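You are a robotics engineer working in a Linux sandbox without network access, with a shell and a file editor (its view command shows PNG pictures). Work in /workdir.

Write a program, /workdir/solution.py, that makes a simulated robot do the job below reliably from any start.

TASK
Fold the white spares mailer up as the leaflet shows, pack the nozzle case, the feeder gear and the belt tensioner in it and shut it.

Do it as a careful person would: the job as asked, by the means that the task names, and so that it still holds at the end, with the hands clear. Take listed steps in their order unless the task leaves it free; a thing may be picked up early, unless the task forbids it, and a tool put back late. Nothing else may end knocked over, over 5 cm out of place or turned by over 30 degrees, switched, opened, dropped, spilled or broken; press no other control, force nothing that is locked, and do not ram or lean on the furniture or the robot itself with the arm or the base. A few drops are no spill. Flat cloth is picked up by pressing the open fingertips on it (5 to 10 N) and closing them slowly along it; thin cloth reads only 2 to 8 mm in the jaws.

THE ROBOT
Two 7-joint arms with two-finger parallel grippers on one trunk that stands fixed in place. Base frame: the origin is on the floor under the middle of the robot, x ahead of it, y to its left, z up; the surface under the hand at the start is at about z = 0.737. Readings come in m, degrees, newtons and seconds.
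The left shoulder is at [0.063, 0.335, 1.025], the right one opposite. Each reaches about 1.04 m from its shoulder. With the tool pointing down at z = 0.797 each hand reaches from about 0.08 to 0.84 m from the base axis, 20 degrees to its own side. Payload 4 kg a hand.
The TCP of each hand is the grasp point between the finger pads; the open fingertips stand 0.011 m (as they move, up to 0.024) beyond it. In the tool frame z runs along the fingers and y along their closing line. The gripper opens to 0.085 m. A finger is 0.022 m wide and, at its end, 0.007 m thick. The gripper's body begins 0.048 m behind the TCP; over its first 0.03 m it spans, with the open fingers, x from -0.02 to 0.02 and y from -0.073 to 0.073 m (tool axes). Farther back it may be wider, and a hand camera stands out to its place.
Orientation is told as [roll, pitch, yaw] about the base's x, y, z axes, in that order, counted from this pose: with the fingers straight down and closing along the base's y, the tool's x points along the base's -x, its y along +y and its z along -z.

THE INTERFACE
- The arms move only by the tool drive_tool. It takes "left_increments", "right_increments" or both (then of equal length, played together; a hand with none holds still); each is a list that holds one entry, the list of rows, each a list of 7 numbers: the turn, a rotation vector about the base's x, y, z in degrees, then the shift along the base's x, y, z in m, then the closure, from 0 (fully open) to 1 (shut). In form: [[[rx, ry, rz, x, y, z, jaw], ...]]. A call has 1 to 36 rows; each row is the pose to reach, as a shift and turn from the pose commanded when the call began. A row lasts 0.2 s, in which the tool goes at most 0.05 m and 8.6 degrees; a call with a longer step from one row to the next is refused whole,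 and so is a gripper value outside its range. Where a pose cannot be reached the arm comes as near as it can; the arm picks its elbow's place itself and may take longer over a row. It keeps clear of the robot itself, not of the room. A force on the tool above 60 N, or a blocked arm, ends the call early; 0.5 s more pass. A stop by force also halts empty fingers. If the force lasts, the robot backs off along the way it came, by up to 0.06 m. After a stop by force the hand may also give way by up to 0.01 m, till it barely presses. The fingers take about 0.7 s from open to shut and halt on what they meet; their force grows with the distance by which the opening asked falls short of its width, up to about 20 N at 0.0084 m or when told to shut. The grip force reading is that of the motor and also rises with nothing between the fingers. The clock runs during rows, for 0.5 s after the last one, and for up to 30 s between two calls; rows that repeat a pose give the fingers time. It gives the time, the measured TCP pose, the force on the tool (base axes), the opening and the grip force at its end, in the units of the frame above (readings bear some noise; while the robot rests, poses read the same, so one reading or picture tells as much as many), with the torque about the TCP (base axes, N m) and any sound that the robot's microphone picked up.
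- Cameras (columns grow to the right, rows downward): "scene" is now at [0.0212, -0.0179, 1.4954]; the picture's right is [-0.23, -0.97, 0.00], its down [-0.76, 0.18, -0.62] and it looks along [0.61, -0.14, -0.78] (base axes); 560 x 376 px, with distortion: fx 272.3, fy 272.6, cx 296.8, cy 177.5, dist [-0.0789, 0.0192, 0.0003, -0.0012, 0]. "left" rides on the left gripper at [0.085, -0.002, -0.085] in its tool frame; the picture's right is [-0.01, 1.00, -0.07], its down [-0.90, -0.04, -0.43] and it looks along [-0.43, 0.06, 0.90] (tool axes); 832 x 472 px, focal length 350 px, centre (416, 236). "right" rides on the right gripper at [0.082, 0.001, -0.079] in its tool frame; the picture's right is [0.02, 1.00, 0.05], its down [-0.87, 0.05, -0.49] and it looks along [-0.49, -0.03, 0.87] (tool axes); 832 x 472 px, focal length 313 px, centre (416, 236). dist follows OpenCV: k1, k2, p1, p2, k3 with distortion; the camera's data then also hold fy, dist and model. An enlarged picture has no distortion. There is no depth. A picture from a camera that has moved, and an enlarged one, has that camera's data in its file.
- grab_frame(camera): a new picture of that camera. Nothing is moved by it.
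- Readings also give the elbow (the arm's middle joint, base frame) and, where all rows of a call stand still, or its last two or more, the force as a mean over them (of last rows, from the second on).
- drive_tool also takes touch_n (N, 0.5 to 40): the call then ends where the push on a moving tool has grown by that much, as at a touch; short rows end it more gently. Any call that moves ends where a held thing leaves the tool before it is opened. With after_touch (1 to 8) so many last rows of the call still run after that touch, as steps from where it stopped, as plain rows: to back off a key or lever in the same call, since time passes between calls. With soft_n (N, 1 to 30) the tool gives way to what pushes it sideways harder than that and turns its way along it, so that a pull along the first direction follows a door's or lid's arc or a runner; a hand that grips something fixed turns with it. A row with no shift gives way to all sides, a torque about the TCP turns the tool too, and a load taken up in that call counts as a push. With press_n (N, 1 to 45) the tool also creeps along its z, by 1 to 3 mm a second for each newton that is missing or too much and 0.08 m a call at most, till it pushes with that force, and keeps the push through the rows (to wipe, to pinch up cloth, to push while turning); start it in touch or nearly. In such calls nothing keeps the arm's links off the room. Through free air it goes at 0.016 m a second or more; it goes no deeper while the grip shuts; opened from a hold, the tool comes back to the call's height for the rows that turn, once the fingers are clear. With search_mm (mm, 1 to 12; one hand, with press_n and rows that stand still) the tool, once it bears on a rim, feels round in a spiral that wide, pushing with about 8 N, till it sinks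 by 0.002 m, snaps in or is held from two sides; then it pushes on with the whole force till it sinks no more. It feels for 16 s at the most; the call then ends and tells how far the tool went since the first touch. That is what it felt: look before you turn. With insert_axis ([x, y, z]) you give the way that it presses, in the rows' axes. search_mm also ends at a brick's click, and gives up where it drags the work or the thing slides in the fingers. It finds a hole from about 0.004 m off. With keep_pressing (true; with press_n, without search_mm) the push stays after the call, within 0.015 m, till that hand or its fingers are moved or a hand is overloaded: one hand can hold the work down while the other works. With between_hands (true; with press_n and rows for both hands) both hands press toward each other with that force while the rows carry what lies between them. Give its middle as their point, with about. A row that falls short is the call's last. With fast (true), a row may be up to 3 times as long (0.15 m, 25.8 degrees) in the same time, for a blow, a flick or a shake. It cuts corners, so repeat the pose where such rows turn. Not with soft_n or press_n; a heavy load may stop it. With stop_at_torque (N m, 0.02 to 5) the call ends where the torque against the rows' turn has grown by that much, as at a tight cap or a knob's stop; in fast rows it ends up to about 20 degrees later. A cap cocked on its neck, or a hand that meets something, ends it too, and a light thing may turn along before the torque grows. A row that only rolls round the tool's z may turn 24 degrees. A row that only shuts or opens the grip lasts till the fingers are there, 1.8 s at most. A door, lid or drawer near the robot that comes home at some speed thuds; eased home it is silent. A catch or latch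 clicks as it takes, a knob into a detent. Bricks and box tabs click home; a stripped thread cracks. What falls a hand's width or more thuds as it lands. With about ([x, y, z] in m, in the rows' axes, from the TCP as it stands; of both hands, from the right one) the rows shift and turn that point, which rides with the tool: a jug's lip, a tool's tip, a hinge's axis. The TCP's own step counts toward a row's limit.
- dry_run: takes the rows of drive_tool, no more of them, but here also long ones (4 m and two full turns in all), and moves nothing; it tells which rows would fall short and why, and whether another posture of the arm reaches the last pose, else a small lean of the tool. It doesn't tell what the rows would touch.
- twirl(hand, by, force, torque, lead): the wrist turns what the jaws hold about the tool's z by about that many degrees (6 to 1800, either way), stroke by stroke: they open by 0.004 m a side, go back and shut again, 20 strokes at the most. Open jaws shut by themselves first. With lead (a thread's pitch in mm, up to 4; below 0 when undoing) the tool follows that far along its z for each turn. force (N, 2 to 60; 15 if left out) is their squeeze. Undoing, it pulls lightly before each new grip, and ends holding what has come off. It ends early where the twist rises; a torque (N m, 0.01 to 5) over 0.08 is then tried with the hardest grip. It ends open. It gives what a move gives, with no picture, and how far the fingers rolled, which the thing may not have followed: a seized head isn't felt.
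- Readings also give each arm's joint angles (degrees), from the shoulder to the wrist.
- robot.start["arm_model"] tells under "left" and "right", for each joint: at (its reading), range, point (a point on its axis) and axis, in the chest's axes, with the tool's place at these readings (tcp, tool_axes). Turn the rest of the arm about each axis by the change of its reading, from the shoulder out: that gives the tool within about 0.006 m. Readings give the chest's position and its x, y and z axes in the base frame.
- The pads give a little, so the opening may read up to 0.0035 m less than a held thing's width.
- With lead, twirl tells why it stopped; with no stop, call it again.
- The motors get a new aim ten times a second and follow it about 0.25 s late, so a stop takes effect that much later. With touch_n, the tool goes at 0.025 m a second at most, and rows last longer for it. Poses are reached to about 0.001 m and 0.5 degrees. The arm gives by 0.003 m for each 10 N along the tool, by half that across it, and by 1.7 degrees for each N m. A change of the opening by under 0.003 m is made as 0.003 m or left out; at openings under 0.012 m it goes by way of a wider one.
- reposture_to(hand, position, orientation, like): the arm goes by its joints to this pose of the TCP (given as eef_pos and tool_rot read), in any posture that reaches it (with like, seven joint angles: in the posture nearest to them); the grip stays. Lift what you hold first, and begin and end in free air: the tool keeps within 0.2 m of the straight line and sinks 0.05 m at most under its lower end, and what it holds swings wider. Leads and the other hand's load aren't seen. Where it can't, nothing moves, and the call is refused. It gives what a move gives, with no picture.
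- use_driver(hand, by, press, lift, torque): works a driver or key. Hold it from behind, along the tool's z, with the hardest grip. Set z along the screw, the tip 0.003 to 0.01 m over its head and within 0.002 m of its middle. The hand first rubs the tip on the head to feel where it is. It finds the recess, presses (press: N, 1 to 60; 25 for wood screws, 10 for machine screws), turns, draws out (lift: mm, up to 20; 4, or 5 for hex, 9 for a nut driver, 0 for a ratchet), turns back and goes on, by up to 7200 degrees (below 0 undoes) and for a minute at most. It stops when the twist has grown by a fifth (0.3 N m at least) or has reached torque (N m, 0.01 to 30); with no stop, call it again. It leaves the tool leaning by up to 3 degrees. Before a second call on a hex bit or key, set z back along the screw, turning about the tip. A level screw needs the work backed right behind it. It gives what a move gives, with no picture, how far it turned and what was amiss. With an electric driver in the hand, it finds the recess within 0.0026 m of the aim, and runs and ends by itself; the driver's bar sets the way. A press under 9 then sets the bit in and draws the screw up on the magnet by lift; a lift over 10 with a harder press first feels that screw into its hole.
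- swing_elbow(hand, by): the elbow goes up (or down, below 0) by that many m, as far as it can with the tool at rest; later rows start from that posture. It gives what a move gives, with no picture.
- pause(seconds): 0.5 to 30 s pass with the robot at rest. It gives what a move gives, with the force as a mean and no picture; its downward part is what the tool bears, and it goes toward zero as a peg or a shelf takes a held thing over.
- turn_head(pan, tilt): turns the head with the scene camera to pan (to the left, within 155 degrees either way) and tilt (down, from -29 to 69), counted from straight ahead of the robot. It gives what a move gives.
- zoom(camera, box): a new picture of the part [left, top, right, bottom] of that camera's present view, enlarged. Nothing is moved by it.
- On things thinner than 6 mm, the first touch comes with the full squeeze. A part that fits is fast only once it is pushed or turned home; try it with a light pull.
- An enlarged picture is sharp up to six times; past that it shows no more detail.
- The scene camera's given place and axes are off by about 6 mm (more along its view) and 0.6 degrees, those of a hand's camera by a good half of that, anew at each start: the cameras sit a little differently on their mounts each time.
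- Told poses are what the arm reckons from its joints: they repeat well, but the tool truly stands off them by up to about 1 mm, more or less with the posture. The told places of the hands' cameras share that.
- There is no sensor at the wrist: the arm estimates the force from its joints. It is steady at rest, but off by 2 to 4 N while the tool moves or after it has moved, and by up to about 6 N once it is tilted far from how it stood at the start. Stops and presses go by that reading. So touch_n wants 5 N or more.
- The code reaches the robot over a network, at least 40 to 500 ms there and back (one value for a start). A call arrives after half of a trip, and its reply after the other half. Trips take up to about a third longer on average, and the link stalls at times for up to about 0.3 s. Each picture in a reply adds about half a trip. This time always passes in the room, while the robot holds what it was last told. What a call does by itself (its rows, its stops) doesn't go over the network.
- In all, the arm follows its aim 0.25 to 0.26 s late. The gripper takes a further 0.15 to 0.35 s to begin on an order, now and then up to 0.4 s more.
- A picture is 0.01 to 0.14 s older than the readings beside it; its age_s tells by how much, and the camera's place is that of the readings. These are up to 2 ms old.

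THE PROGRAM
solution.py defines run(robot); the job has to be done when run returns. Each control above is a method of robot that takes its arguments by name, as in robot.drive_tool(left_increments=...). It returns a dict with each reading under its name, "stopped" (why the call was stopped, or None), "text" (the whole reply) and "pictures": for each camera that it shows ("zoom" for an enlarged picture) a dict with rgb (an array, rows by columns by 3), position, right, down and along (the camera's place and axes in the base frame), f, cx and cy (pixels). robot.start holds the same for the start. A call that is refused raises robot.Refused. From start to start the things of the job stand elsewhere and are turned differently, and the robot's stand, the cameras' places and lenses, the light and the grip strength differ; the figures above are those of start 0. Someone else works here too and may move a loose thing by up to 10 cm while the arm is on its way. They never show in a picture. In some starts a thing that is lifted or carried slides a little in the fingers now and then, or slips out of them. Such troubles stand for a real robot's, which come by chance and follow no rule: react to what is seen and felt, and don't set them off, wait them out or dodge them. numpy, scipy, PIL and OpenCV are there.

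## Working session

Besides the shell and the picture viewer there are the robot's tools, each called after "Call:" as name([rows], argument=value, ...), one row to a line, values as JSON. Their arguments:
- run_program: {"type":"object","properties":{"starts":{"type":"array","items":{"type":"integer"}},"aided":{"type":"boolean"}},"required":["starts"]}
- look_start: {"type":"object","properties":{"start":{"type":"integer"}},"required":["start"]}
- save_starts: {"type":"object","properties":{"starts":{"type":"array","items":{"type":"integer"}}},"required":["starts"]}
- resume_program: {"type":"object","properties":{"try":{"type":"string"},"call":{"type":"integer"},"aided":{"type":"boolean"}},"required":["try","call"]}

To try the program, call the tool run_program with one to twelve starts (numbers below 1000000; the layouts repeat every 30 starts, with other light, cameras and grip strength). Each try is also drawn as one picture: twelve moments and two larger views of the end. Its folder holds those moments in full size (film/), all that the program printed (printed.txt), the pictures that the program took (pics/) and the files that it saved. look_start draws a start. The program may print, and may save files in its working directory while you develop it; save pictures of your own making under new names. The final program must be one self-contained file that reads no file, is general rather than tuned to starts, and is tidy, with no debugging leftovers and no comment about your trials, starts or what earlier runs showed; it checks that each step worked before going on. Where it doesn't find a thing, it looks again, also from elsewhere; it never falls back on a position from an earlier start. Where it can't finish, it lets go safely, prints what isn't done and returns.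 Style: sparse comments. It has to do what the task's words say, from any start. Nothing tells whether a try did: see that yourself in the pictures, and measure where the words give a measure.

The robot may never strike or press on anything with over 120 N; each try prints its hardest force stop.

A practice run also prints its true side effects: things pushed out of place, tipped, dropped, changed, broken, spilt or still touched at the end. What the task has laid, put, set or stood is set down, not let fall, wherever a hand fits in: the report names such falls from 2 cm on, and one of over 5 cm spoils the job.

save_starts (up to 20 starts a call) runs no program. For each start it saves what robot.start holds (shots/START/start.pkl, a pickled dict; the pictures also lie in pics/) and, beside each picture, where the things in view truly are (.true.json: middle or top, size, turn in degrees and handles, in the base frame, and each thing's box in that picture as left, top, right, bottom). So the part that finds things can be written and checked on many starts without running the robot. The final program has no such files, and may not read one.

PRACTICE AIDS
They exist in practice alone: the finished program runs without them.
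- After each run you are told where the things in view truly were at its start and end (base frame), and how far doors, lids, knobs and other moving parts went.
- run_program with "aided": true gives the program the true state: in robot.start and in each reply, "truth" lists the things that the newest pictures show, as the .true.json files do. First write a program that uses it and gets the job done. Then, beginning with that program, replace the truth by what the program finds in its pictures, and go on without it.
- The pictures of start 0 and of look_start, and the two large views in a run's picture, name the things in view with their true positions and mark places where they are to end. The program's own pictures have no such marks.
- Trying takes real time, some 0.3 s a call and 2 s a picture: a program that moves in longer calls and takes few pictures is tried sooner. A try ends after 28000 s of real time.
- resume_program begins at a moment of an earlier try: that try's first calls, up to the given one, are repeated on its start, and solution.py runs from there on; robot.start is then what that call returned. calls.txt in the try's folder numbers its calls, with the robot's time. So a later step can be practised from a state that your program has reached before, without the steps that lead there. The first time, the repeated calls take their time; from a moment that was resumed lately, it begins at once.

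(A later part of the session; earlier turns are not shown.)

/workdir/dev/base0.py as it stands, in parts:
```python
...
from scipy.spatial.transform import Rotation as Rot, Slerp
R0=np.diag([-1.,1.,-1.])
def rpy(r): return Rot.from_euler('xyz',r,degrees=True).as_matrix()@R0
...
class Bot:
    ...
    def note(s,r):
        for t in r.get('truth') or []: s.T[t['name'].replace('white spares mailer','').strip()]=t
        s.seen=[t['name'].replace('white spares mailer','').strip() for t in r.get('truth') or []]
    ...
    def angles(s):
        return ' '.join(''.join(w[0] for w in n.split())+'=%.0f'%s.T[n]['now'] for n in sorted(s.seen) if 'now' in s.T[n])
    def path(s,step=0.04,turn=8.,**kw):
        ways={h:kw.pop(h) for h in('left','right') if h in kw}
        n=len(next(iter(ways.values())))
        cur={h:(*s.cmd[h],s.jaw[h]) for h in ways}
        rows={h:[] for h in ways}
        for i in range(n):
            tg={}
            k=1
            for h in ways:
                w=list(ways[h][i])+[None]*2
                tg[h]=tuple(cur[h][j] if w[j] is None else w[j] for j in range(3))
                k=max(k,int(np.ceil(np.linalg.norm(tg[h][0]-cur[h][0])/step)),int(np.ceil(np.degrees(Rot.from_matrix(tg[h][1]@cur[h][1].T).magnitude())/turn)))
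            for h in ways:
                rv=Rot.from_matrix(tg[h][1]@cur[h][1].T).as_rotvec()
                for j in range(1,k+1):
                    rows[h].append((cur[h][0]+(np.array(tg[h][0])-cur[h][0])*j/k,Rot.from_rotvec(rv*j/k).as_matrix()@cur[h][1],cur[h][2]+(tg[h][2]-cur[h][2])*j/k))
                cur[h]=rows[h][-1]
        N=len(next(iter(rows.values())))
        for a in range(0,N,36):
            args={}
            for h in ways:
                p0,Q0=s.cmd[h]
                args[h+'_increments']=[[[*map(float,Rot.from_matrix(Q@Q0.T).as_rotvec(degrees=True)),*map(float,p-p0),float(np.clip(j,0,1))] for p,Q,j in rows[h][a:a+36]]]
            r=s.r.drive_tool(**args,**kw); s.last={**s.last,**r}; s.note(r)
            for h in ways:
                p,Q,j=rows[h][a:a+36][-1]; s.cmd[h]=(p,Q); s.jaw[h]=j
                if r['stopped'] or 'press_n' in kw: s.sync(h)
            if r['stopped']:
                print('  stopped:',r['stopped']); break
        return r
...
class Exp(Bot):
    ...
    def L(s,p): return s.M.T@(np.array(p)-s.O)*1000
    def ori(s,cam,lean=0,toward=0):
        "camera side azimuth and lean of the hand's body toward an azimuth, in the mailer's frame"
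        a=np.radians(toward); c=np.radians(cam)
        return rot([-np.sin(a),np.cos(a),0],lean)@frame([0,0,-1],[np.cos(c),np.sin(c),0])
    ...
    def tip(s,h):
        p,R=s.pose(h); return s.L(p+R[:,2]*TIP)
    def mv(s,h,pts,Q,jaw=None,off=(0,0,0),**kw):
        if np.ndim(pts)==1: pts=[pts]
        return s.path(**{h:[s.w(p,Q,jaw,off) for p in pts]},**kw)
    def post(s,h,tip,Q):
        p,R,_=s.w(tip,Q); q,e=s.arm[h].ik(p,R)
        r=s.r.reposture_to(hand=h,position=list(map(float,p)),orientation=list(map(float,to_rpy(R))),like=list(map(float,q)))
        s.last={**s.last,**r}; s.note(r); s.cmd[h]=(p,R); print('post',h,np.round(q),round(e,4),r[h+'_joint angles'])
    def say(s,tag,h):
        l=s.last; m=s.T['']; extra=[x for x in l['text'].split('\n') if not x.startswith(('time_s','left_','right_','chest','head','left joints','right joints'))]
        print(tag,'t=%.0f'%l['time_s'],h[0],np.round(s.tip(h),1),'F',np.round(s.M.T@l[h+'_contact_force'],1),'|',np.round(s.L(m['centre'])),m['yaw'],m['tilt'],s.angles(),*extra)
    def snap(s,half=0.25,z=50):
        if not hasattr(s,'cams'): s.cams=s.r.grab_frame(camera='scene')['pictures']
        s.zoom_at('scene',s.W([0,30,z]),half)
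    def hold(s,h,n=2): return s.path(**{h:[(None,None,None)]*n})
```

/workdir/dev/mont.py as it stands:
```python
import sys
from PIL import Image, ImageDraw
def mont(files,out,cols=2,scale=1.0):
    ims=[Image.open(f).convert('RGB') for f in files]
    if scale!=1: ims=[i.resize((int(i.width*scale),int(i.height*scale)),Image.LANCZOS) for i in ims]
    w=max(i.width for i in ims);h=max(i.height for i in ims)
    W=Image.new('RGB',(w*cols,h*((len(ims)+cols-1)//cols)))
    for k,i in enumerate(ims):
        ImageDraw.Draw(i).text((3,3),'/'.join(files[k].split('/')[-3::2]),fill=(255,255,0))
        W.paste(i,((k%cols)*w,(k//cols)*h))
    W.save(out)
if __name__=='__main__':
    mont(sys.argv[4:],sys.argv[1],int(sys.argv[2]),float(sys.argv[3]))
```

```bash
cd /workdir && cat > dev/last.sh <<'E'
#!/bin/bash
# print the newest run's log and make a montage of its pictures
d=$(ls -d /workdir/runs/* | sort -V | tail -1); echo $d; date
grep -v '^\.\.\.\.' $d/printed.txt | cut -c1-${W:-260}
f=$(ls $d/pics/*.png | grep -v '/000_'); [ -n "$f" ] && python3 /workdir/dev/mont.py /workdir/dev/m.png ${1:-3} ${2:-1} $f
true
E
chmod +x dev/last.sh; dev/last.sh
```

```text
/workdir/runs/005_start25
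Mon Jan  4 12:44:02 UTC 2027
post left [  7.  46.  -3.  66. -18.  84. -94.] 0.0 [8.4, 46.1, -1.0, 65.8, -18.9, 83.8, -93.4]
post right [  60.   27.    9.   97.    5.   50. -146.] 0.0 [61.7, 27.1, 11.8, 97.0, 3.3, 50.6, -144.6]
above t=32 r [60.5 -0.1 19.3] F [0.8 0.6 0.3] | [0. 0. 2.] -91.0 0 bw=-0 fw=-0 lbe=0 low=-0 l=-0 rbe=0 rfe=-0 riw=-0 rlw=0 row=-0 rwt=-0
  stopped: stopped in row 13 (right hand): the force on the tool changed by as much as was asked; the commanded pose now lies on the row's line, as far along as the tool got
touch t=36 r [60.3 -0.3  3. ] F [ 1.  -0.6  0.9] | [0. 0. 2.] -91.0 0 bw=-0 fw=0 lbe=0 low=-0 l=-0 rbe=0 rfe=0 riw=-0 rlw=0 row=0 rwt=-0 stopped in row 13 (right hand): the force on the tool changed by as much as was asked; the commanded pose now lies on the r
rest t=37 r [60.3 -0.3  3. ] F [ 0.9 -0.5  0.6] | [0. 0. 2.] -91.0 0 bw=-0 fw=0 lbe=0 low=-0 l=0 rbe=0 rfe=0 riw=-0 rlw=0 row=0 rwt=-0
  stopped: stopped in row 12 (left hand): the force on the tool changed by as much as was asked; the commanded pose now lies on the row's line, as far along as the tool got
touch t=45 l [-49.8  20.7   6.9] F [ 0.4 -2.4  1.9] | [0. 0. 2.] -91.0 0 bw=-0 fw=-0 lbe=0 lfe=0 liw=-0 llw=0 low=0 lwt=-0 l=0 rfe=0 row=0 stopped in row 12 (left hand): the force on the tool changed by as much as was asked; the commanded pose now lies on the 
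rest t=46 l [-49.9  20.7   6.9] F [ 0.6 -2.4  1.8] | [0. 0. 2.] -91.0 0 bw=-0 fw=-0 lbe=0 lfe=0 liw=0 llw=0 low=0 lwt=-0 l=0 rfe=0 row=0
  stopped: stopped in row 8 (right hand): the force on the tool changed by as much as was asked; the commanded pose now lies on the row's line, as far along as the tool got
table t=55 r [250.1  27.8   0.7] F [ 2.  -0.2  1.1] | [0. 0. 2.] -91.0 0 bw=-0 fw=-0 lbe=0 lfe=0 liw=0 llw=0 low=0 lwt=-0 riw=-0 row=0 rwt=-0 stopped in row 8 (right hand): the force on the tool changed by as much as was asked; the commanded pose now lies on t
in 248 t=56 r [247.7  27.8   0.7] F [1.4 0.  0. ] | [0. 0. 2.] -91.0 0 bw=-0 fw=-0 lbe=0 lfe=-0 liw=0 low=-0 lwt=-0 rbe=-0 riw=-0 row=0 rwt=-0
in 244 t=57 r [244.3  28.    1.1] F [ 1.1  0.6 -1. ] | [0. 0. 2.] -91.0 0 bw=-0 fw=-0 lbe=0 lfe=-0 liw=0 low=-0 lwt=0 rbe=-0 riw=-0 row=0 rwt=-0
in 242 t=59 r [241.7  28.4   1.1] F [ 1.2  0.8 -1. ] | [0. 0. 2.] -91.0 0 bw=-0 fw=-0 lbe=0 lfe=-0 liw=0 low=-0 lwt=0 rbe=-0 riw=-0 row=0 rwt=-0
in 241 t=60 r [240.8  28.1   1. ] F [ 1.9  0.9 -0.6] | [0. 0. 2.] -91.0 0 bw=0 fw=-0 lbe=0 lfe=0 liw=0 low=0 lwt=-0 rbe=0 riw=0 row=0 rwt=-0
in 240 t=61 r [240.3  27.9   1.6] F [2.5 1.  0.7] | [0. 0. 2.] -91.0 0 bw=0 fw=-0 lbe=0 lfe=0 liw=-0 low=0 lwt=-0 rbe=0 riw=0 row=-0 rwt=-0
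in 239 t=62 r [239.9  27.9   1.7] F [3.1 1.  1.8] | [0. 0. 2.] -91.0 0 bw=0 fw=-0 lbe=0 lfe=-0 liw=-0 low=-0 lwt=-0 rbe=0 riw=-0 row=-0 rwt=-0
arc 2 t=63 r [238.1  27.    5.6] F [ 1.5  1.1 -0.7] | [0. 0. 2.] -91.0 0 bw=-0 fw=-0 lbe=0 lfe=-0 liw=-0 low=0 lwt=-0 rbe=0 riw=-0 row=0 rwt=-0
arc 4 t=65 r [238.3  27.9  11.6] F [ 0.6  1.3 -1.9] | [0. 0. 2.] -91.0 0 bw=-0 fw=-0 lbe=0 lfe=-0 liw=-0 low=0 lwt=-0 rbe=0 riw=-0 row=0 rwt=-0
arc 7 t=66 r [237.9  28.6  17.7] F [ 1.9  1.5 -2. ] | [0. 0. 2.] -91.0 0 bw=-0 fw=-0 lbe=0 lfe=-0 liw=0 low=-0 lwt=-0 rbe=0 riw=-0 row=0 rwt=-0
arc 10 t=68 r [236.7  27.6  24.9] F [ 3.1  1.6 -1.8] | [0. 0. 2.] -91.0 0 bw=-0 fw=-0 lbe=0 lfe=-0 liw=0 low=-0 lwt=-0 rbe=0 riw=-0 row=0 rwt=-0
arc 15 t=69 r [233.9  27.7  37. ] F [ 2.1  2.  -1.4] | [0. 0. 2.] -91.0 0 bw=-0 fw=-0 lbe=0 lfe=-0 liw=0 low=-0 lwt=-0 rbe=0 riw=-0 row=0 rwt=-0
arc 20 t=71 r [230.   27.9  49.1] F [ 1.4  0.6 -1.4] | [0. 0. 2.] -91.0 0 bw=-0 fw=-0 lbe=0 lfe=-0 liw=0 low=-0 lwt=-0 rbe=0 riw=-0 row=0 rwt=-0
arc 30 t=73 r [219.3  27.3  70.4] F [ 1.4  0.5 -0.6] | [0. 0. 2.] -91.0 0 bw=-0 fw=-0 lbe=0 lfe=-0 liw=0 llw=0 low=-0 lwt=-0 riw=0 row=0 rwt=-0
arc 45 t=76 r [197.9  27.9  99.1] F [ 0.5  1.1 -1. ] | [0. 0. 2.] -91.0 0 bw=-0 fw=-0 lbe=0 lfe=-0 liw=0 llw=0 low=-0 lwt=-0 riw=0 row=0 rwt=-0
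arc 60 t=78 r [169.1  27.8 121.4] F [ 0.4  1.6 -1.3] | [0. 0. 2.] -91.0 0 bw=-0 fw=-0 lbe=0 lfe=-0 liw=0 llw=0 low=-0 lwt=-0 riw=0 row=0 rwt=-0
arc 70 t=81 r [137.5  28.2 104.2] F [ 1.5  1.3 -0.9] | [0. 0. 2.] -91.0 0 bw=-0 fw=-0 lbe=0 lfe=-0 liw=0 low=-0 lwt=-0 rbe=0 riw=0 row=0 rwt=-0
  free t=83 r [249.4  27.7 110.3] F [ 0.7  1.2 -1.4] | [0. 0. 2.] -91.0 0 bw=-0 fw=-0 lbe=0 lfe=-0 liw=0 llw=0 low=-0 lwt=-0 l=0 riw=0 rwt=-0
  2s t=86 r [249.5  27.8 110.2] F [ 0.9  1.3 -1.4] | [0. 0. 2.] -91.0 0 bw=-0 fw=-0 lbe=0 lfe=-0 liw=0 llw=0 low=-0 lwt=-0 l=0 riw=0 rwt=-0
arc 90 t=90 r [ 99.4  27.7 110.4] F [ 0.2  0.4 -1.7] | [0. 0. 2.] -91.0 0 bw=-0 fw=-0 lbe=0 lfe=-0 liw=0 llw=0 low=-0 lwt=-0 rbe=0 row=0 rwt=-0
  free t=93 r [249.8  28.  110.1] F [-0.2 -0.7 -0.8] | [0. 0. 2.] -91.0 0 bw=-0 fw=-0 lbe=0 lfe=-0 liw=0 llw=0 low=-0 lwt=-0 l=0 riw=0 rwt=-0
  2s t=96 r [249.8  28.1 109.8] F [-0.4 -0.5 -0.6] | [0. 0. 2.] -91.0 0 bw=-0 fw=-0 lbe=0 lfe=-0 liw=0 llw=0 low=-0 lwt=-0 l=0 riw=0 rwt=-0
arc 110 t=101 r [ 62.   28.3 104.3] F [ 1.9  1.1 -0.9] | [0. 0. 2.] -91.0 0 bw=-0 fw=-0 lbe=0 lfe=-0 liw=0 llw=0 low=-0 lwt=-0 l=0 rbe=0 row=0
  free t=104 r [249.7  27.3 110.9] F [ 1.3 -0.5 -1. ] | [0. 0. 2.] -91.0 0 bw=-0 fw=-0 lbe=0 lfe=-0 liw=0 llw=0 low=-0 lwt=-0 l=0 riw=0 rwt=-0
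  2s t=107 r [249.7  27.5 110.5] F [ 1.6 -0.6 -1.2] | [0. 0. 2.] -91.0 0 bw=-0 fw=-0 lbe=0 lfe=-0 liw=0 llw=0 low=-0 lwt=-0 l=0 riw=0 rwt=-0
arc 130 t=112 r [28.6 27.5 85.5] F [ 0.1  1.2 -1.7] | [0. 0. 2.] -91.0 0 bw=-0 fw=-0 lbe=0 lfe=-0 liw=0 llw=0 low=-0 lwt=-0 l=0 rbe=0 row=0
  free t=116 r [250.1  28.3 110. ] F [ 0.5  0.9 -0.3] | [0. 0. 2.] -91.0 0 bw=-0 fw=-0 lbe=0 lfe=-0 liw=0 llw=0 low=-0 lwt=-0 l=0 riw=0 rwt=-0
  2s t=119 r [249.7  28.3 109.8] F [ 0.3  1.2 -0.2] | [0. 0. 2.] -91.0 0 bw=-0 fw=-0 lbe=0 lfe=-0 liw=0 llw=0 low=-0 lwt=-0 l=0 riw=0 rwt=-0
```

```bash
cd /workdir && python3 - <<'E'
s=open('dev/base0.py').read()
s=s.replace("if 'now' in s.T[n])","if abs(s.T[n].get('now',0))>0.4)")
s=s.replace("print('  stopped:',r['stopped']); break","'as was asked' in r['stopped'] or print('  stopped:',r['stopped']); break")
s=s.replace("'left joints','right joints'))]","'left joints','right joints','stopped in'))]")
s=s.replace("np.round(s.L(m['centre'])),m['yaw'],m['tilt'],","'%d,%d,%d y%d t%d'%(*np.round(s.L(m['centre'])),m['yaw'],m['tilt']),")
open('dev/base0.py','w').write(s)
E
cat > dev/e3.py <<'E'
def run(robot):
    b=Exp(robot,0.7463)
    QL=b.ori(180,20,135); QR=b.ori(45,0,-90)
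    b.post('left',[-30,0,100],QL); b.post('right',[262,60,100],QR)
    b.path(left=[(None,None,1.)],right=[(None,None,1.)])
    b.mv('left',[-30,0,15],QL)
    b.mv('left',[-30,0,-5],QL,touch_n=6,step=0.002)
    b.mv('left',b.tip('left')-[0,0,5],QL); b.say('hold','left')
    for cam,lean in [(90,0),(90,-10),(90,-25),(90,10),(90,30),(90,50),(0,0),(0,-10),(0,-25),(0,10),(45,0),(45,-15)]:
        Q=b.ori(cam,lean,0); print('cam',cam,'lean',lean)
        b.mv('right',[[256,28,30],[256,28,12]],Q)
        b.mv('right',[256,28,-10],Q,touch_n=6,step=0.002); b.say('  table','right'); z=b.tip('right')[2]
        b.mv('right',[230,28,z],Q,touch_n=6,step=0.001); b.say('  edge','right'); x=b.tip('right')[0]
        b.mv('right',[x-1.5,28,z],Q); b.say('  push','right')
        b.mv('right',[[x-1.5,28,z+2],[x-2,28,z+6],[x-3,28,z+12]],Q,step=0.002); b.say('  up','right')
        b.mv('right',[256,28,z+12],Q); b.say('  off','right')
    print('.'*1500)
E
cat dev/base0.py dev/e3.py > solution.py
```

```text
(no output)
```

Call:
run_program(starts=[25], aided=true)

```text
start 25: the program ran to its end; ended at 231 s after 78 calls; force stops 0; side effects: spares is still touched; picture: runs/006_start25/film.png
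truly, at the start (base frame, m): white spares mailer middle [0.526, 0.091, 0.748], turned -91.0 degrees; nozzle case middle [0.496, -0.236, 0.755], turned 129.0 degrees; white spares mailer inside top [0.53, 0.091, 0.749], turned -91.0 degrees; feeder gear middle [0.718, -0.269, 0.754], turned 144.0 degrees; belt tensioner middle [0.628, 0.45, 0.755], turned 125.0 degrees; white spares mailer right inner wall middle [0.522, -0.112, 0.748], turned to -0.0 degrees (shut 90.0, open 0.0); white spares mailer right wall top middle [0.522, -0.075, 0.748], turned to -0.0 degrees (shut 90.0, open 0.0); white spares mailer left wall top middle [0.53, 0.257, 0.748], turned to -0.0 degrees (shut 90.0, open 0.0); white spares mailer left outer wall middle [0.529, 0.219, 0.748], turned to -0.0 degrees (shut 90.0, open 0.0); white spares mailer left inner wall middle [0.53, 0.294, 0.748], turned to -0.0 degrees (shut 90.0, open 0.0); white spares mailer right outer wall middle [0.523, -0.037, 0.748], turned to -0.0 degrees (shut 90.0, open 0.0); white spares mailer left front ear middle [0.444, 0.205, 0.748], turned to -0.0 degrees (shut 90.0, open 0.0); white spares mailer left back ear middle [0.613, 0.202, 0.748], turned to 0.0 degrees (shut 90.0, open 0.0); white spares mailer right front ear middle [0.439, -0.02, 0.748], turned to -0.0 degrees (shut 90.0, open 0.0); white spares mailer right back ear middle [0.608, -0.024, 0.748], turned to 0.0 degrees (shut 90.0, open 0.0); white spares mailer front wall middle [0.44, 0.093, 0.748], turned to -0.0 degrees (shut 90.0, open 0.0)
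truly, at the end (base frame, m): white spares mailer middle [0.527, 0.111, 0.748], turned -91.0 degrees; nozzle case middle [0.496, -0.236, 0.755], turned 129.0 degrees; white spares mailer inside top [0.531, 0.111, 0.749], turned -91.0 degrees; feeder gear middle [0.718, -0.269, 0.754], turned 144.0 degrees; belt tensioner middle [0.628, 0.45, 0.755], turned 125.0 degrees; white spares mailer right inner wall middle [0.522, -0.092, 0.748], turned to 0.0 degrees (shut 90.0, open 0.0); white spares mailer back wall middle [0.613, 0.109, 0.748], turned to -0.0 degrees (shut 90.0, open 0.0); white spares mailer front wall middle [0.441, 0.113, 0.748], turned to 0.0 degrees (shut 90.0, open 0.0); white spares mailer right wall top middle [0.523, -0.055, 0.748], turned to -0.0 degrees (shut 90.0, open 0.0); white spares mailer left outer wall middle [0.53, 0.239, 0.748], turned to -0.0 degrees (shut 90.0, open 0.0); white spares mailer left back ear middle [0.614, 0.221, 0.748], turned to 0.0 degrees (shut 90.0, open 0.0); white spares mailer left front ear middle [0.445, 0.225, 0.748], turned to 0.0 degrees (shut 90.0, open 0.0); white spares mailer right outer wall middle [0.524, -0.017, 0.748], turned to 0.0 degrees (shut 90.0, open 0.0); white spares mailer left wall top middle [0.531, 0.277, 0.748], turned to -0.0 degrees (shut 90.0, open 0.0); white spares mailer right back ear middle [0.609, -0.004, 0.748], turned to 0.0 degrees (shut 90.0, open 0.0); white spares mailer right front ear middle [0.44, 0.0, 0.748], turned to 0.0 degrees (shut 90.0, open 0.0)
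truly, parts that move: white spares mailer right inner wall turns from 90 (shut) to 0 (open) degrees: -0 at the start, -0 to 1.5 on the way, 0 at the end; white spares mailer right wall top turns from 90 (shut) to 0 (open) degrees: -0 at the start, -0 to 1.7 on the way, -0 at the end; white spares mailer left wall top turns from 90 (shut) to 0 (open) degrees: -0 at the start, -0 to -0 on the way, -0 at the end; white spares mailer left outer wall turns from 90 (shut) to 0 (open) degrees: -0 at the start, -0 to -0 on the way, -0 at the end; white spares mailer left inner wall turns from 90 (shut) to 0 (open) degrees: -0 at the start, -0 to -0 on the way, -0 at the end; white spares mailer right outer wall turns from 90 (shut) to 0 (open) degrees: -0 at the start, -0 to 3.1 on the way, 0 at the end; white spares mailer left front ear turns from 90 (shut) to 0 (open) degrees: -0 at the start, -0 to -0 on the way, 0 at the end; white spares mailer left back ear turns from 90 (shut) to 0 (open) degrees: 0 at the start, 0 to 0 on the way, 0 at the end
194 r [227.5  27.7   1.9] F [ 0.2  1.3 -1. ] | -17,0,2 y-91 t0 
  up t=197 r [225.6  28.1  13.9] F [-0.2  1.8 -0.3] | -17,0,2 y-91 t0 
  off t=198 r [255.2  27.2  13.6] F [-0.9  0.2  0.2] | -17,0,2 y-91 t0 
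cam 45 lean 0
  table t=204 r [2.559e+02 2.790e+01 1.000e-01] F [-0.   1.   0.3] | -17,0,2 y-91 t0 
  edge t=210 r [2.303e+02 2.790e+01 2.000e-01] F [ 1.   0.9 -0.8] | -17,0,2 y-91 t0 
  push t=211 r [ 2.289e+02  2.810e+01 -2.000e-01] F [ 0.8  0.6 -0.9] | -18,1,2 y-91 t0 
  up t=214 r [226.8  27.9  11.6] F [ 0.4  0.1 -0.6] | -19,1,2 y-91 t0 
  off t=215 r [256.   27.9  12. ] F [ 1.2  0.4 -1.5] | -19,1,2 y-91 t0 
cam 45 lean -15
  table t=220 r [255.8  27.9   2.5] F [ 0.4 -0.3  0.5] | -19,1,2 y-91 t0 
  edge t=226 r [229.7  28.3   2.6] F [-0.5  0.5 -1. ] | -19,1,2 y-91 t0 
  push t=227 r [228.8  28.4   2.3] F [0.3 0.7 0.1] | -19,1,2 y-91 t0 
  up t=230 r [226.9  28.3  14.3] F [-0.1  0.5 -0.7] | -20,1,2 y-91 t0 
  off t=231 r [255.8  27.8  13.9] F [-2.2 -0.7  0.1] | -20,1,2 y-91 t0 
............................................................................................................................................................................................................................................................................................................................................................................................................................................................................................................................................................................................................................................................................................................................................................................................................................................................................................................................................................................................................................................................................................................................................................................................................................................................................................................................................................................................................................................................................................................................................................
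```

```bash
cd /workdir && dev/last.sh
```

```text
/workdir/runs/006_start25
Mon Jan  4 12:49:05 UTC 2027
post left [ 12.  45.  -2.  77. -17.  70. -95.] 0.0 [13.3, 44.7, 0.2, 76.8, -17.9, 70.6, -94.3]
post right [ 18.  41.   3.  80.  -2.  59. -61.] 0.0 [18.9, 41.0, 4.2, 80.2, -3.5, 59.0, -59.9]
hold t=32 l [-29.9  -0.2   5.6] F [-1.1 -3.   8.3] | 0,0,2 y-91 t0 
cam 90 lean 0
  table t=38 r [ 2.556e+02  2.750e+01 -1.000e-01] F [0.4 0.2 0.2] | 0,0,2 y-91 t0 
  edge t=44 r [ 2.313e+02  2.880e+01 -2.000e-01] F [ 4.   0.3 -0.4] | -9,0,2 y-91 t0 
  push t=45 r [ 2.304e+02  2.860e+01 -1.000e-01] F [ 3.1  0.4 -0.5] | -11,0,2 y-91 t0 
  up t=48 r [228.7  28.5  11.5] F [ 1.1  1.  -0.4] | -12,0,2 y-91 t0 riw=2 row=3 rwt=2
  off t=49 r [256.1  27.8  11.8] F [0.6 0.4 0.1] | -12,0,2 y-91 t0 riw=1 rwt=1
cam 90 lean -10
  table t=54 r [255.5  28.6   0.6] F [-0.2  0.7  0.4] | -12,0,2 y-91 t0 riw=1 rwt=1
  edge t=60 r [230.4  28.4   0.7] F [-0.6  0.9  0.1] | -15,0,2 y-91 t0 riw=1 rwt=1
  push t=61 r [229.2  28.    0.6] F [-0.5  0.8  0. ] | -15,0,2 y-91 t0 riw=1 rwt=1
  up t=64 r [228.2  27.7  12.3] F [-0.1  1.2  0.2] | -15,0,2 y-91 t0 riw=1 rwt=1
  off t=65 r [256.3  27.8  12.7] F [-0.7  0.5 -0.1] | -15,0,2 y-91 t0 riw=1 rwt=1
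cam 90 lean -25
  table t=70 r [256.3  27.5   1.3] F [-0.1  2.4  0.8] | -15,0,2 y-91 t0 riw=1 rwt=1
  edge t=76 r [230.1  28.1   1.6] F [-0.   0.9 -0.2] | -15,0,2 y-91 t0 
  push t=77 r [229.2  28.6   1.7] F [0.5 1.2 1.5] | -15,0,2 y-91 t0 
  up t=80 r [227.1  28.1  12.7] F [-1.   1.5 -0.4] | -15,0,2 y-91 t0 
  off t=81 r [255.8  27.9  13.7] F [-2.1  0.7 -1. ] | -15,0,2 y-91 t0 
cam 90 lean 10
  table t=86 r [256.   28.    0.7] F [2.2 0.6 1.1] | -15,0,2 y-91 t0 
  edge t=92 r [229.8  28.8   0.8] F [ 1.   1.2 -2. ] | -15,0,2 y-91 t0 
  push t=93 r [228.6  28.4   0.7] F [ 1.3  1.5 -2.3] | -15,0,2 y-91 t0 
  up t=96 r [226.8  28.5  12.6] F [ 1.3  0.4 -2.4] | -15,0,2 y-91 t0 
  off t=98 r [255.8  29.5  12.9] F [ 1.6  0.7 -0.3] | -15,0,2 y-91 t0 
cam 90 lean 30
  table t=103 r [255.6  28.5   2.2] F [ 1.6 -0.1  0.7] | -15,0,2 y-91 t0 
  edge t=110 r [230.2  28.1   2.3] F [ 0.1  1.1 -1.2] | -15,0,2 y-91 t0 
  push t=111 r [230.   28.2   2.3] F [1.6 1.1 0.9] | -15,0,2 y-91 t0 
  up t=114 r [228.2  28.   13.3] F [ 1.8  0.9 -2.9] | -15,0,2 y-91 t0 
  off t=115 r [257.   27.8  13.5] F [1.8 0.  0.7] | -15,0,2 y-91 t0 
cam 90 lean 50
  table t=119 r [257.4  27.9   4.4] F [ 2.   1.3 -1.5] | -15,0,2 y-91 t0 
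  edge t=126 r [229.5  27.7   4.4] F [ 1.1 -0.6 -0.6] | -15,0,2 y-91 t0 
  push t=127 r [227.3  28.3   4.4] F [ 1.  -0.7  0.1] | -15,0,2 y-91 t0 
  up t=130 r [226.   28.6  16.3] F [ 1.2 -0.2 -0.4] | -15,0,2 y-91 t0 
  off t=131 r [255.8  28.   15.7] F [ 1.5  0.3 -1.2] | -15,0,2 y-91 t0 
cam 0 lean 0
  table t=138 r [ 2.548e+02  2.770e+01 -1.000e-01] F [-0.2  0.3  0.3] | -15,0,2 y-91 t0 
  edge t=144 r [230.6  28.4   0. ] F [-0.4  1.3 -1.3] | -16,0,2 y-91 t0 
  push t=145 r [2.299e+02 2.780e+01 1.000e-01] F [-0.3  1.1 -1.5] | -17,0,2 y-91 t0 
  up t=148 r [228.3  28.7  11.5] F [-1.4  1.6 -2.6] | -17,0,2 y-91 t0 
  off t=149 r [256.6  28.4  11.8] F [ 0.6  1.  -2.1] | -17,0,2 y-91 t0 
cam 0 lean -10
  table t=153 r [255.9  27.8   1.8] F [-0.   0.7  1.1] | -17,0,2 y-91 t0 
  edge t=159 r [230.8  28.8   1.7] F [ 0.8  1.4 -0.7] | -17,0,2 y-91 t0 
  push t=161 r [229.4  28.5   1.8] F [ 0.8  1.3 -0.9] | -17,0,2 y-91 t0 
  up t=164 r [228.2  28.6  13.4] F [-0.3  1.3 -1.4] | -17,0,2 y-91 t0 
  off t=165 r [255.1  29.3  14.2] F [-0.1  1.4  0.6] | -17,0,2 y-91 t0 
cam 0 lean -25
  table t=170 r [255.5  28.9   4.2] F [-1.2 -0.3  0.6] | -17,0,2 y-91 t0 
  edge t=176 r [230.3  28.    4.4] F [-1.   0.2  0.2] | -17,0,2 y-91 t0 
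  push t=178 r [229.4  27.8   4.3] F [-0.7  0.7 -0.1] | -17,0,2 y-91 t0 
  up t=180 r [227.8  27.7  16.8] F [0.2 2.5 0. ] | -17,0,2 y-91 t0 
  off t=182 r [256.6  27.7  16.2] F [-1.6  1.2 -0.5] | -17,0,2 y-91 t0 
cam 0 lean 10
  table t=186 r [257.1  27.7   1.6] F [ 1.2 -1.4 -0.4] | -17,0,2 y-91 t0 
  edge t=193 r [229.1  28.    1.7] F [ 0.6  0.7 -1.5] | -17,0,2 y-91 t0 
  push t=194 r [227.5  27.7   1.9] F [ 0.2  1.3 -1. ] | -17,0,2 y-91 t0 
  up t=197 r [225.6  28.1  13.9] F [-0.2  1.8 -0.3] | -17,0,2 y-91 t0 
  off t=198 r [255.2  27.2  13.6] F [-0.9  0.2  0.2] | -17,0,2 y-91 t0 
cam 45 lean 0
  table t=204 r [2.559e+02 2.790e+01 1.000e-01] F [-0.   1.   0.3] | -17,0,2 y-91 t0 
  edge t=210 r [2.303e+02 2.790e+01 2.000e-01] F [ 1.   0.9 -0.8] | -17,0,2 y-91 t0 
  push t=211 r [ 2.289e+02  2.810e+01 -2.000e-01] F [ 0.8  0.6 -0.9] | -18,1,2 y-91 t0 
  up t=214 r [226.8  27.9  11.6] F [ 0.4  0.1 -0.6] | -19,1,2 y-91 t0 
  off t=215 r [256.   27.9  12. ] F [ 1.2  0.4 -1.5] | -19,1,2 y-91 t0 
cam 45 lean -15
  table t=220 r [255.8  27.9   2.5] F [ 0.4 -0.3  0.5] | -19,1,2 y-91 t0 
  edge t=226 r [229.7  28.3   2.6] F [-0.5  0.5 -1. ] | -19,1,2 y-91 t0 
  push t=227 r [228.8  28.4   2.3] F [0.3 0.7 0.1] | -19,1,2 y-91 t0 
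  up t=230 r [226.9  28.3  14.3] F [-0.1  0.5 -0.7] | -20,1,2 y-91 t0 
  off t=231 r [255.8  27.8  13.9] F [-2.2 -0.7  0.1] | -20,1,2 y-91 t0 
```

```bash
cd /workdir
python3 - <<'E'
s=open('dev/base0.py').read()
s=s.replace("R0=np.diag","np.set_printoptions(suppress=True,linewidth=200)\nR0=np.diag",1)
open('dev/base0.py','w').write(s)
E
cat > dev/e4.py <<'E'
def run(robot):
    b=Exp(robot,0.7463)
    QL=b.ori(180,20,135); QR=b.ori(180,0,-90)
    b.post('left',[-50,30,100],QL); b.post('right',[50,-135,100],QR)
    b.path(left=[(None,None,1.)],right=[(None,None,1.)])
    b.mv('left',[-50,30,9],QL)
    b.path(left=[(None,None,None)]*2,press_n=25,keep_pressing=True); b.say('hold','left')
    Q=QR
    b.mv('right',[50,-135,6],Q)
    b.mv('right',[50,-135,-10],Q,touch_n=6,step=0.002); b.say('table','right'); z=b.tip('right')[2]
    b.snap()
    def arc(a,r=65): a=np.radians(a); return [50,-51.5-6-r*np.cos(a),z+r*np.sin(a)]
    b.mv('right',arc(0),Q,step=0.003); b.say('push','right')
    for a in (5,10,20,30,45):
        b.mv('right',arc(a),Q,step=0.003); b.say('arc %d'%a,'right')
    b.mv('right',[50,-135,46],Q,step=0.01); b.say(' free','right'); b.hold('right',15); b.say(' 3s','right')
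    Q=b.ori(180,30,-90)
    for a in (60,75,90,105,120,135):
        t=np.radians(a)
        b.mv('right',[[50,-120,15],[50,-90,20],[50,-51.5-45*np.cos(t)-5*np.sin(t),45*np.sin(t)-5*np.cos(t)]],Q,step=0.01); b.say('to %d'%a,'right')
        b.mv('right',[50,-120,35],Q,step=0.01); b.say(' free','right')
    b.hold('right',30); b.say(' 6s','right')
    b.snap()
    Q=b.ori(90,0,0)
    b.mv('right',[[150,-120,60],[250,28,60],[250,28,6]],Q)
    b.mv('right',[250,28,-10],Q,touch_n=6,step=0.002); b.say('table','right'); z=b.tip('right')[2]
    def arc(a,r=138): a=np.radians(a); return [93+6+r*np.cos(a),28,z+r*np.sin(a)]
    b.mv('right',arc(0),Q,step=0.003); b.say('push','right')
    b.note(robot.grab_frame(camera='right'))
    for a in (3,6,10,20,30,45):
        b.mv('right',arc(a),Q,step=0.004); b.say('arc %d'%a,'right')
    b.snap()
    b.mv('right',[250,28,100],Q,step=0.01); b.say(' free','right'); b.hold('right',15); b.say(' 3s','right')
    b.snap()
    print('.'*1500)
E
cat dev/base0.py dev/e4.py > solution.py
```

```text
(no output)
```

Call:
run_program(starts=[25], aided=true)

```text
start 25: the program ran to its end; ended at 121 s after 45 calls; force stops 0; side effects: spares is still touched; picture: runs/007_start25/film.png
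truly, at the start (base frame, m): white spares mailer middle [0.526, 0.091, 0.748], turned -91.0 degrees; nozzle case middle [0.496, -0.236, 0.755], turned 129.0 degrees; white spares mailer inside top [0.53, 0.091, 0.749], turned -91.0 degrees; feeder gear middle [0.718, -0.269, 0.754], turned 144.0 degrees; belt tensioner middle [0.628, 0.45, 0.755], turned 125.0 degrees; white spares mailer right inner wall middle [0.522, -0.112, 0.748], turned to -0.0 degrees (shut 90.0, open 0.0); white spares mailer right wall top middle [0.522, -0.075, 0.748], turned to -0.0 degrees (shut 90.0, open 0.0); white spares mailer left wall top middle [0.53, 0.257, 0.748], turned to -0.0 degrees (shut 90.0, open 0.0); white spares mailer left outer wall middle [0.529, 0.219, 0.748], turned to -0.0 degrees (shut 90.0, open 0.0); white spares mailer left inner wall middle [0.53, 0.294, 0.748], turned to -0.0 degrees (shut 90.0, open 0.0); white spares mailer right outer wall middle [0.523, -0.037, 0.748], turned to -0.0 degrees (shut 90.0, open 0.0); white spares mailer left front ear middle [0.444, 0.205, 0.748], turned to -0.0 degrees (shut 90.0, open 0.0); white spares mailer left back ear middle [0.613, 0.202, 0.748], turned to 0.0 degrees (shut 90.0, open 0.0); white spares mailer right front ear middle [0.439, -0.02, 0.748], turned to -0.0 degrees (shut 90.0, open 0.0); white spares mailer right back ear middle [0.608, -0.024, 0.748], turned to 0.0 degrees (shut 90.0, open 0.0); white spares mailer front wall middle [0.44, 0.093, 0.748], turned to -0.0 degrees (shut 90.0, open 0.0)
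truly, at the end (base frame, m): white spares mailer middle [0.53, 0.087, 0.748], turned -89.0 degrees; nozzle case middle [0.496, -0.236, 0.755], turned 129.0 degrees; white spares mailer inside top [0.534, 0.087, 0.749], turned -89.0 degrees; feeder gear middle [0.718, -0.269, 0.754], turned 144.0 degrees; belt tensioner middle [0.628, 0.45, 0.755], turned 125.0 degrees; white spares mailer back wall middle [0.617, 0.089, 0.748], turned to 0.0 degrees (shut 90.0, open 0.0); white spares mailer left back ear middle [0.612, 0.202, 0.748], turned to 0.0 degrees (shut 90.0, open 0.0); white spares mailer left outer wall middle [0.528, 0.215, 0.748], turned to 0.0 degrees (shut 90.0, open 0.0); white spares mailer left wall top middle [0.527, 0.253, 0.748], turned to -0.0 degrees (shut 90.0, open 0.0); white spares mailer right inner wall middle [0.535, -0.116, 0.748], turned to 0.0 degrees (shut 90.0, open 0.0); white spares mailer front wall middle [0.445, 0.085, 0.748], turned to 0.0 degrees (shut 90.0, open 0.0); white spares mailer left front ear middle [0.443, 0.198, 0.748], turned to 0.0 degrees (shut 90.0, open 0.0); white spares mailer left lid wing middle [0.698, 0.198, 0.748], turned to 0.0 degrees (shut 90.0, open 0.0); white spares mailer right wall top middle [0.534, -0.079, 0.748], turned to -0.0 degrees (shut 90.0, open 0.0); white spares mailer lid middle [0.701, 0.091, 0.748], turned to -0.0 degrees (shut 90.0, open 0.0); white spares mailer left inner wall middle [0.526, 0.29, 0.748], turned to -0.0 degrees (shut 90.0, open 0.0)
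truly, parts that move: white spares mailer right inner wall turns from 90 (shut) to 0 (open) degrees: -0 at the start, -0 to -0 on the way, 0 at the end; white spares mailer right wall top turns from 90 (shut) to 0 (open) degrees: -0 at the start, -0 to -0 on the way, -0 at the end; white spares mailer left wall top turns from 90 (shut) to 0 (open) degrees: -0 at the start, -0 to -0 on the way, -0 at the end; white spares mailer left outer wall turns from 90 (shut) to 0 (open) degrees: -0 at the start, -0 to -0 on the way, 0 at the end; white spares mailer left inner wall turns from 90 (shut) to 0 (open) degrees: -0 at the start, -0 to -0 on the way, -0 at the end; white spares mailer right outer wall turns from 90 (shut) to 0 (open) degrees: -0 at the start, -0 to -0 on the way, 0 at the end; white spares mailer left front ear turns from 90 (shut) to 0 (open) degrees: -0 at the start, -0 to -0 on the way, 0 at the end; white spares mailer left back ear turns from 90 (shut) to 0 (open) degrees: 0 at the start, 0 to 0 on the way, 0 at the end
.7] | 3,5,2 y-89 t0 
 free t=76 r [  50.4 -120.6   35.2] F [ 0.4  1.5 -0.8] | 3,5,2 y-89 t0 
to 135 t=79 r [ 50.5 -23.7  35.6] F [-0.6  1.3 -2.1] | 3,5,2 y-89 t0 
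 free t=83 r [  50.1 -120.1   35.7] F [-1.1 -0.  -1.9] | 3,5,2 y-89 t0 
 6s t=90 r [  50.2 -120.5   34.9] F [-0.9  0.1 -2. ] | 4,4,2 y-89 t0 
table t=98 r [249.9  27.1  -0.1] F [ 1.  -0.1 -1.5] | 4,4,2 y-89 t0 
push t=100 r [238.3  29.3   2.8] F [ 4.  -0.6  4.5] | 4,4,2 y-89 t0 
arc 3 t=102 r [236.2  28.1   7.2] F [ 1.2 -0.4 -0.2] | 4,4,2 y-89 t0 
arc 6 t=103 r [236.7  28.7  13.9] F [ 1.  -0.6 -0.7] | 4,4,2 y-89 t0 
arc 10 t=105 r [235.2  29.3  23.7] F [ 0.6  0.2 -0.8] | 4,4,2 y-89 t0 
arc 20 t=107 r [228.4  28.6  47.1] F [-1.1  0.1 -2.7] | 4,4,2 y-89 t0 
arc 30 t=110 r [218.8  28.1  68.9] F [-0.1  1.4 -2.5] | 4,4,2 y-89 t0 
arc 45 t=113 r [196.3  28.6  97.2] F [-0.1  0.8 -1.4] | 4,4,2 y-89 t0 
 free t=116 r [250.2  28.6 100. ] F [0.4 0.9 0.2] | 4,4,2 y-89 t0 
 3s t=120 r [250.1  28.6  99.7] F [0.4 1.  0.3] | 4,4,2 y-89 t0 
............................................................................................................................................................................................................................................................................................................................................................................................................................................................................................................................................................................................................................................................................................................................................................................................................................................................................................................................................................................................................................................................................................................................................................................................................................................................................................................................................................................................................................................................................................................................................................
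```

```bash
cd /workdir && dev/last.sh
```

```text
/workdir/runs/007_start25
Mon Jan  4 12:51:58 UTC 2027
post left [ 10.  48.  -2.  70. -16.  74. -94.] 0.0 [10.5, 48.1, -0.3, 69.7, -16.5, 75.0, -93.5]
post right [47. 36. -2. 91.  1. 54. 39.] 0.0 [46.1, 35.9, -3.5, 90.6, 2.4, 53.6, 38.6]
hold t=25 l [-49.7  29.8   5. ] F [-6.3 -2.  13.2] | 0,0,2 y-91 t0 
table t=29 r [  50.3 -135.3  -10.1] F [-0.7  0.4 -0.1] | 0,0,2 y-91 t0 
push t=32 r [  51.7 -128.7  -10.8] F [ 4.8 -9.   3.1] | 2,3,2 y-90 t0 
arc 5 t=34 r [  52.6 -127.8   -6.9] F [ 4.1 -6.4 -0.1] | 2,4,2 y-89 t0 fw=3
arc 10 t=35 r [  52.9 -127.    -1.2] F [ 4.  -7.1 -0.7] | 2,4,2 y-89 t0 fw=8
arc 20 t=37 r [  50.4 -118.9   11.9] F [ 1.3  0.5 -0.6] | 3,5,2 y-89 t0 
arc 30 t=39 r [  50.1 -113.7   22.8] F [-0.1 -0.1 -1.8] | 3,5,2 y-89 t0 
arc 45 t=41 r [  49.9 -104.1   36.1] F [ 1.4 -0.5 -1.1] | 3,5,2 y-89 t0 
 free t=42 r [  50.5 -135.7   46.7] F [ 0.3  0.8 -0.5] | 3,5,2 y-89 t0 
 3s t=47 r [  50.6 -135.6   46.3] F [ 0.3  0.9 -0.5] | 3,5,2 y-89 t0 
to 60 t=50 r [ 50.1 -79.   37. ] F [ 0.  -0.5 -1. ] | 3,5,2 y-89 t0 
 free t=52 r [  50.6 -120.3   35.2] F [ 0.1  0.8 -0.8] | 3,5,2 y-89 t0 
to 75 t=55 r [ 50.2 -68.   42.1] F [ 0.4  0.9 -0.7] | 3,5,2 y-89 t0 
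 free t=57 r [  50.7 -120.5   35.5] F [-0.4  0.9 -1.3] | 3,5,2 y-89 t0 
to 90 t=61 r [ 49.8 -56.7  45.6] F [ 1.1  0.2 -1.9] | 3,5,2 y-89 t0 
 free t=63 r [  50.5 -119.8   35. ] F [-0.5  1.4  1. ] | 3,5,2 y-89 t0 
to 105 t=67 r [ 50.2 -45.   45.1] F [ 1.1  0.1 -1.6] | 3,5,2 y-89 t0 
 free t=69 r [  50.2 -120.3   35. ] F [ 0.5  1.9 -0.6] | 3,5,2 y-89 t0 
to 120 t=73 r [ 49.8 -33.5  41.9] F [ 0.5  0.2 -0.7] | 3,5,2 y-89 t0 
 free t=76 r [  50.4 -120.6   35.2] F [ 0.4  1.5 -0.8] | 3,5,2 y-89 t0 
to 135 t=79 r [ 50.5 -23.7  35.6] F [-0.6  1.3 -2.1] | 3,5,2 y-89 t0 
 free t=83 r [  50.1 -120.1   35.7] F [-1.1 -0.  -1.9] | 3,5,2 y-89 t0 
 6s t=90 r [  50.2 -120.5   34.9] F [-0.9  0.1 -2. ] | 4,4,2 y-89 t0 
table t=98 r [249.9  27.1  -0.1] F [ 1.  -0.1 -1.5] | 4,4,2 y-89 t0 
push t=100 r [238.3  29.3   2.8] F [ 4.  -0.6  4.5] | 4,4,2 y-89 t0 
arc 3 t=102 r [236.2  28.1   7.2] F [ 1.2 -0.4 -0.2] | 4,4,2 y-89 t0 
arc 6 t=103 r [236.7  28.7  13.9] F [ 1.  -0.6 -0.7] | 4,4,2 y-89 t0 
arc 10 t=105 r [235.2  29.3  23.7] F [ 0.6  0.2 -0.8] | 4,4,2 y-89 t0 
arc 20 t=107 r [228.4  28.6  47.1] F [-1.1  0.1 -2.7] | 4,4,2 y-89 t0 
arc 30 t=110 r [218.8  28.1  68.9] F [-0.1  1.4 -2.5] | 4,4,2 y-89 t0 
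arc 45 t=113 r [196.3  28.6  97.2] F [-0.1  0.8 -1.4] | 4,4,2 y-89 t0 
 free t=116 r [250.2  28.6 100. ] F [0.4 0.9 0.2] | 4,4,2 y-89 t0 
 3s t=120 r [250.1  28.6  99.7] F [0.4 1.  0.3] | 4,4,2 y-89 t0 
```

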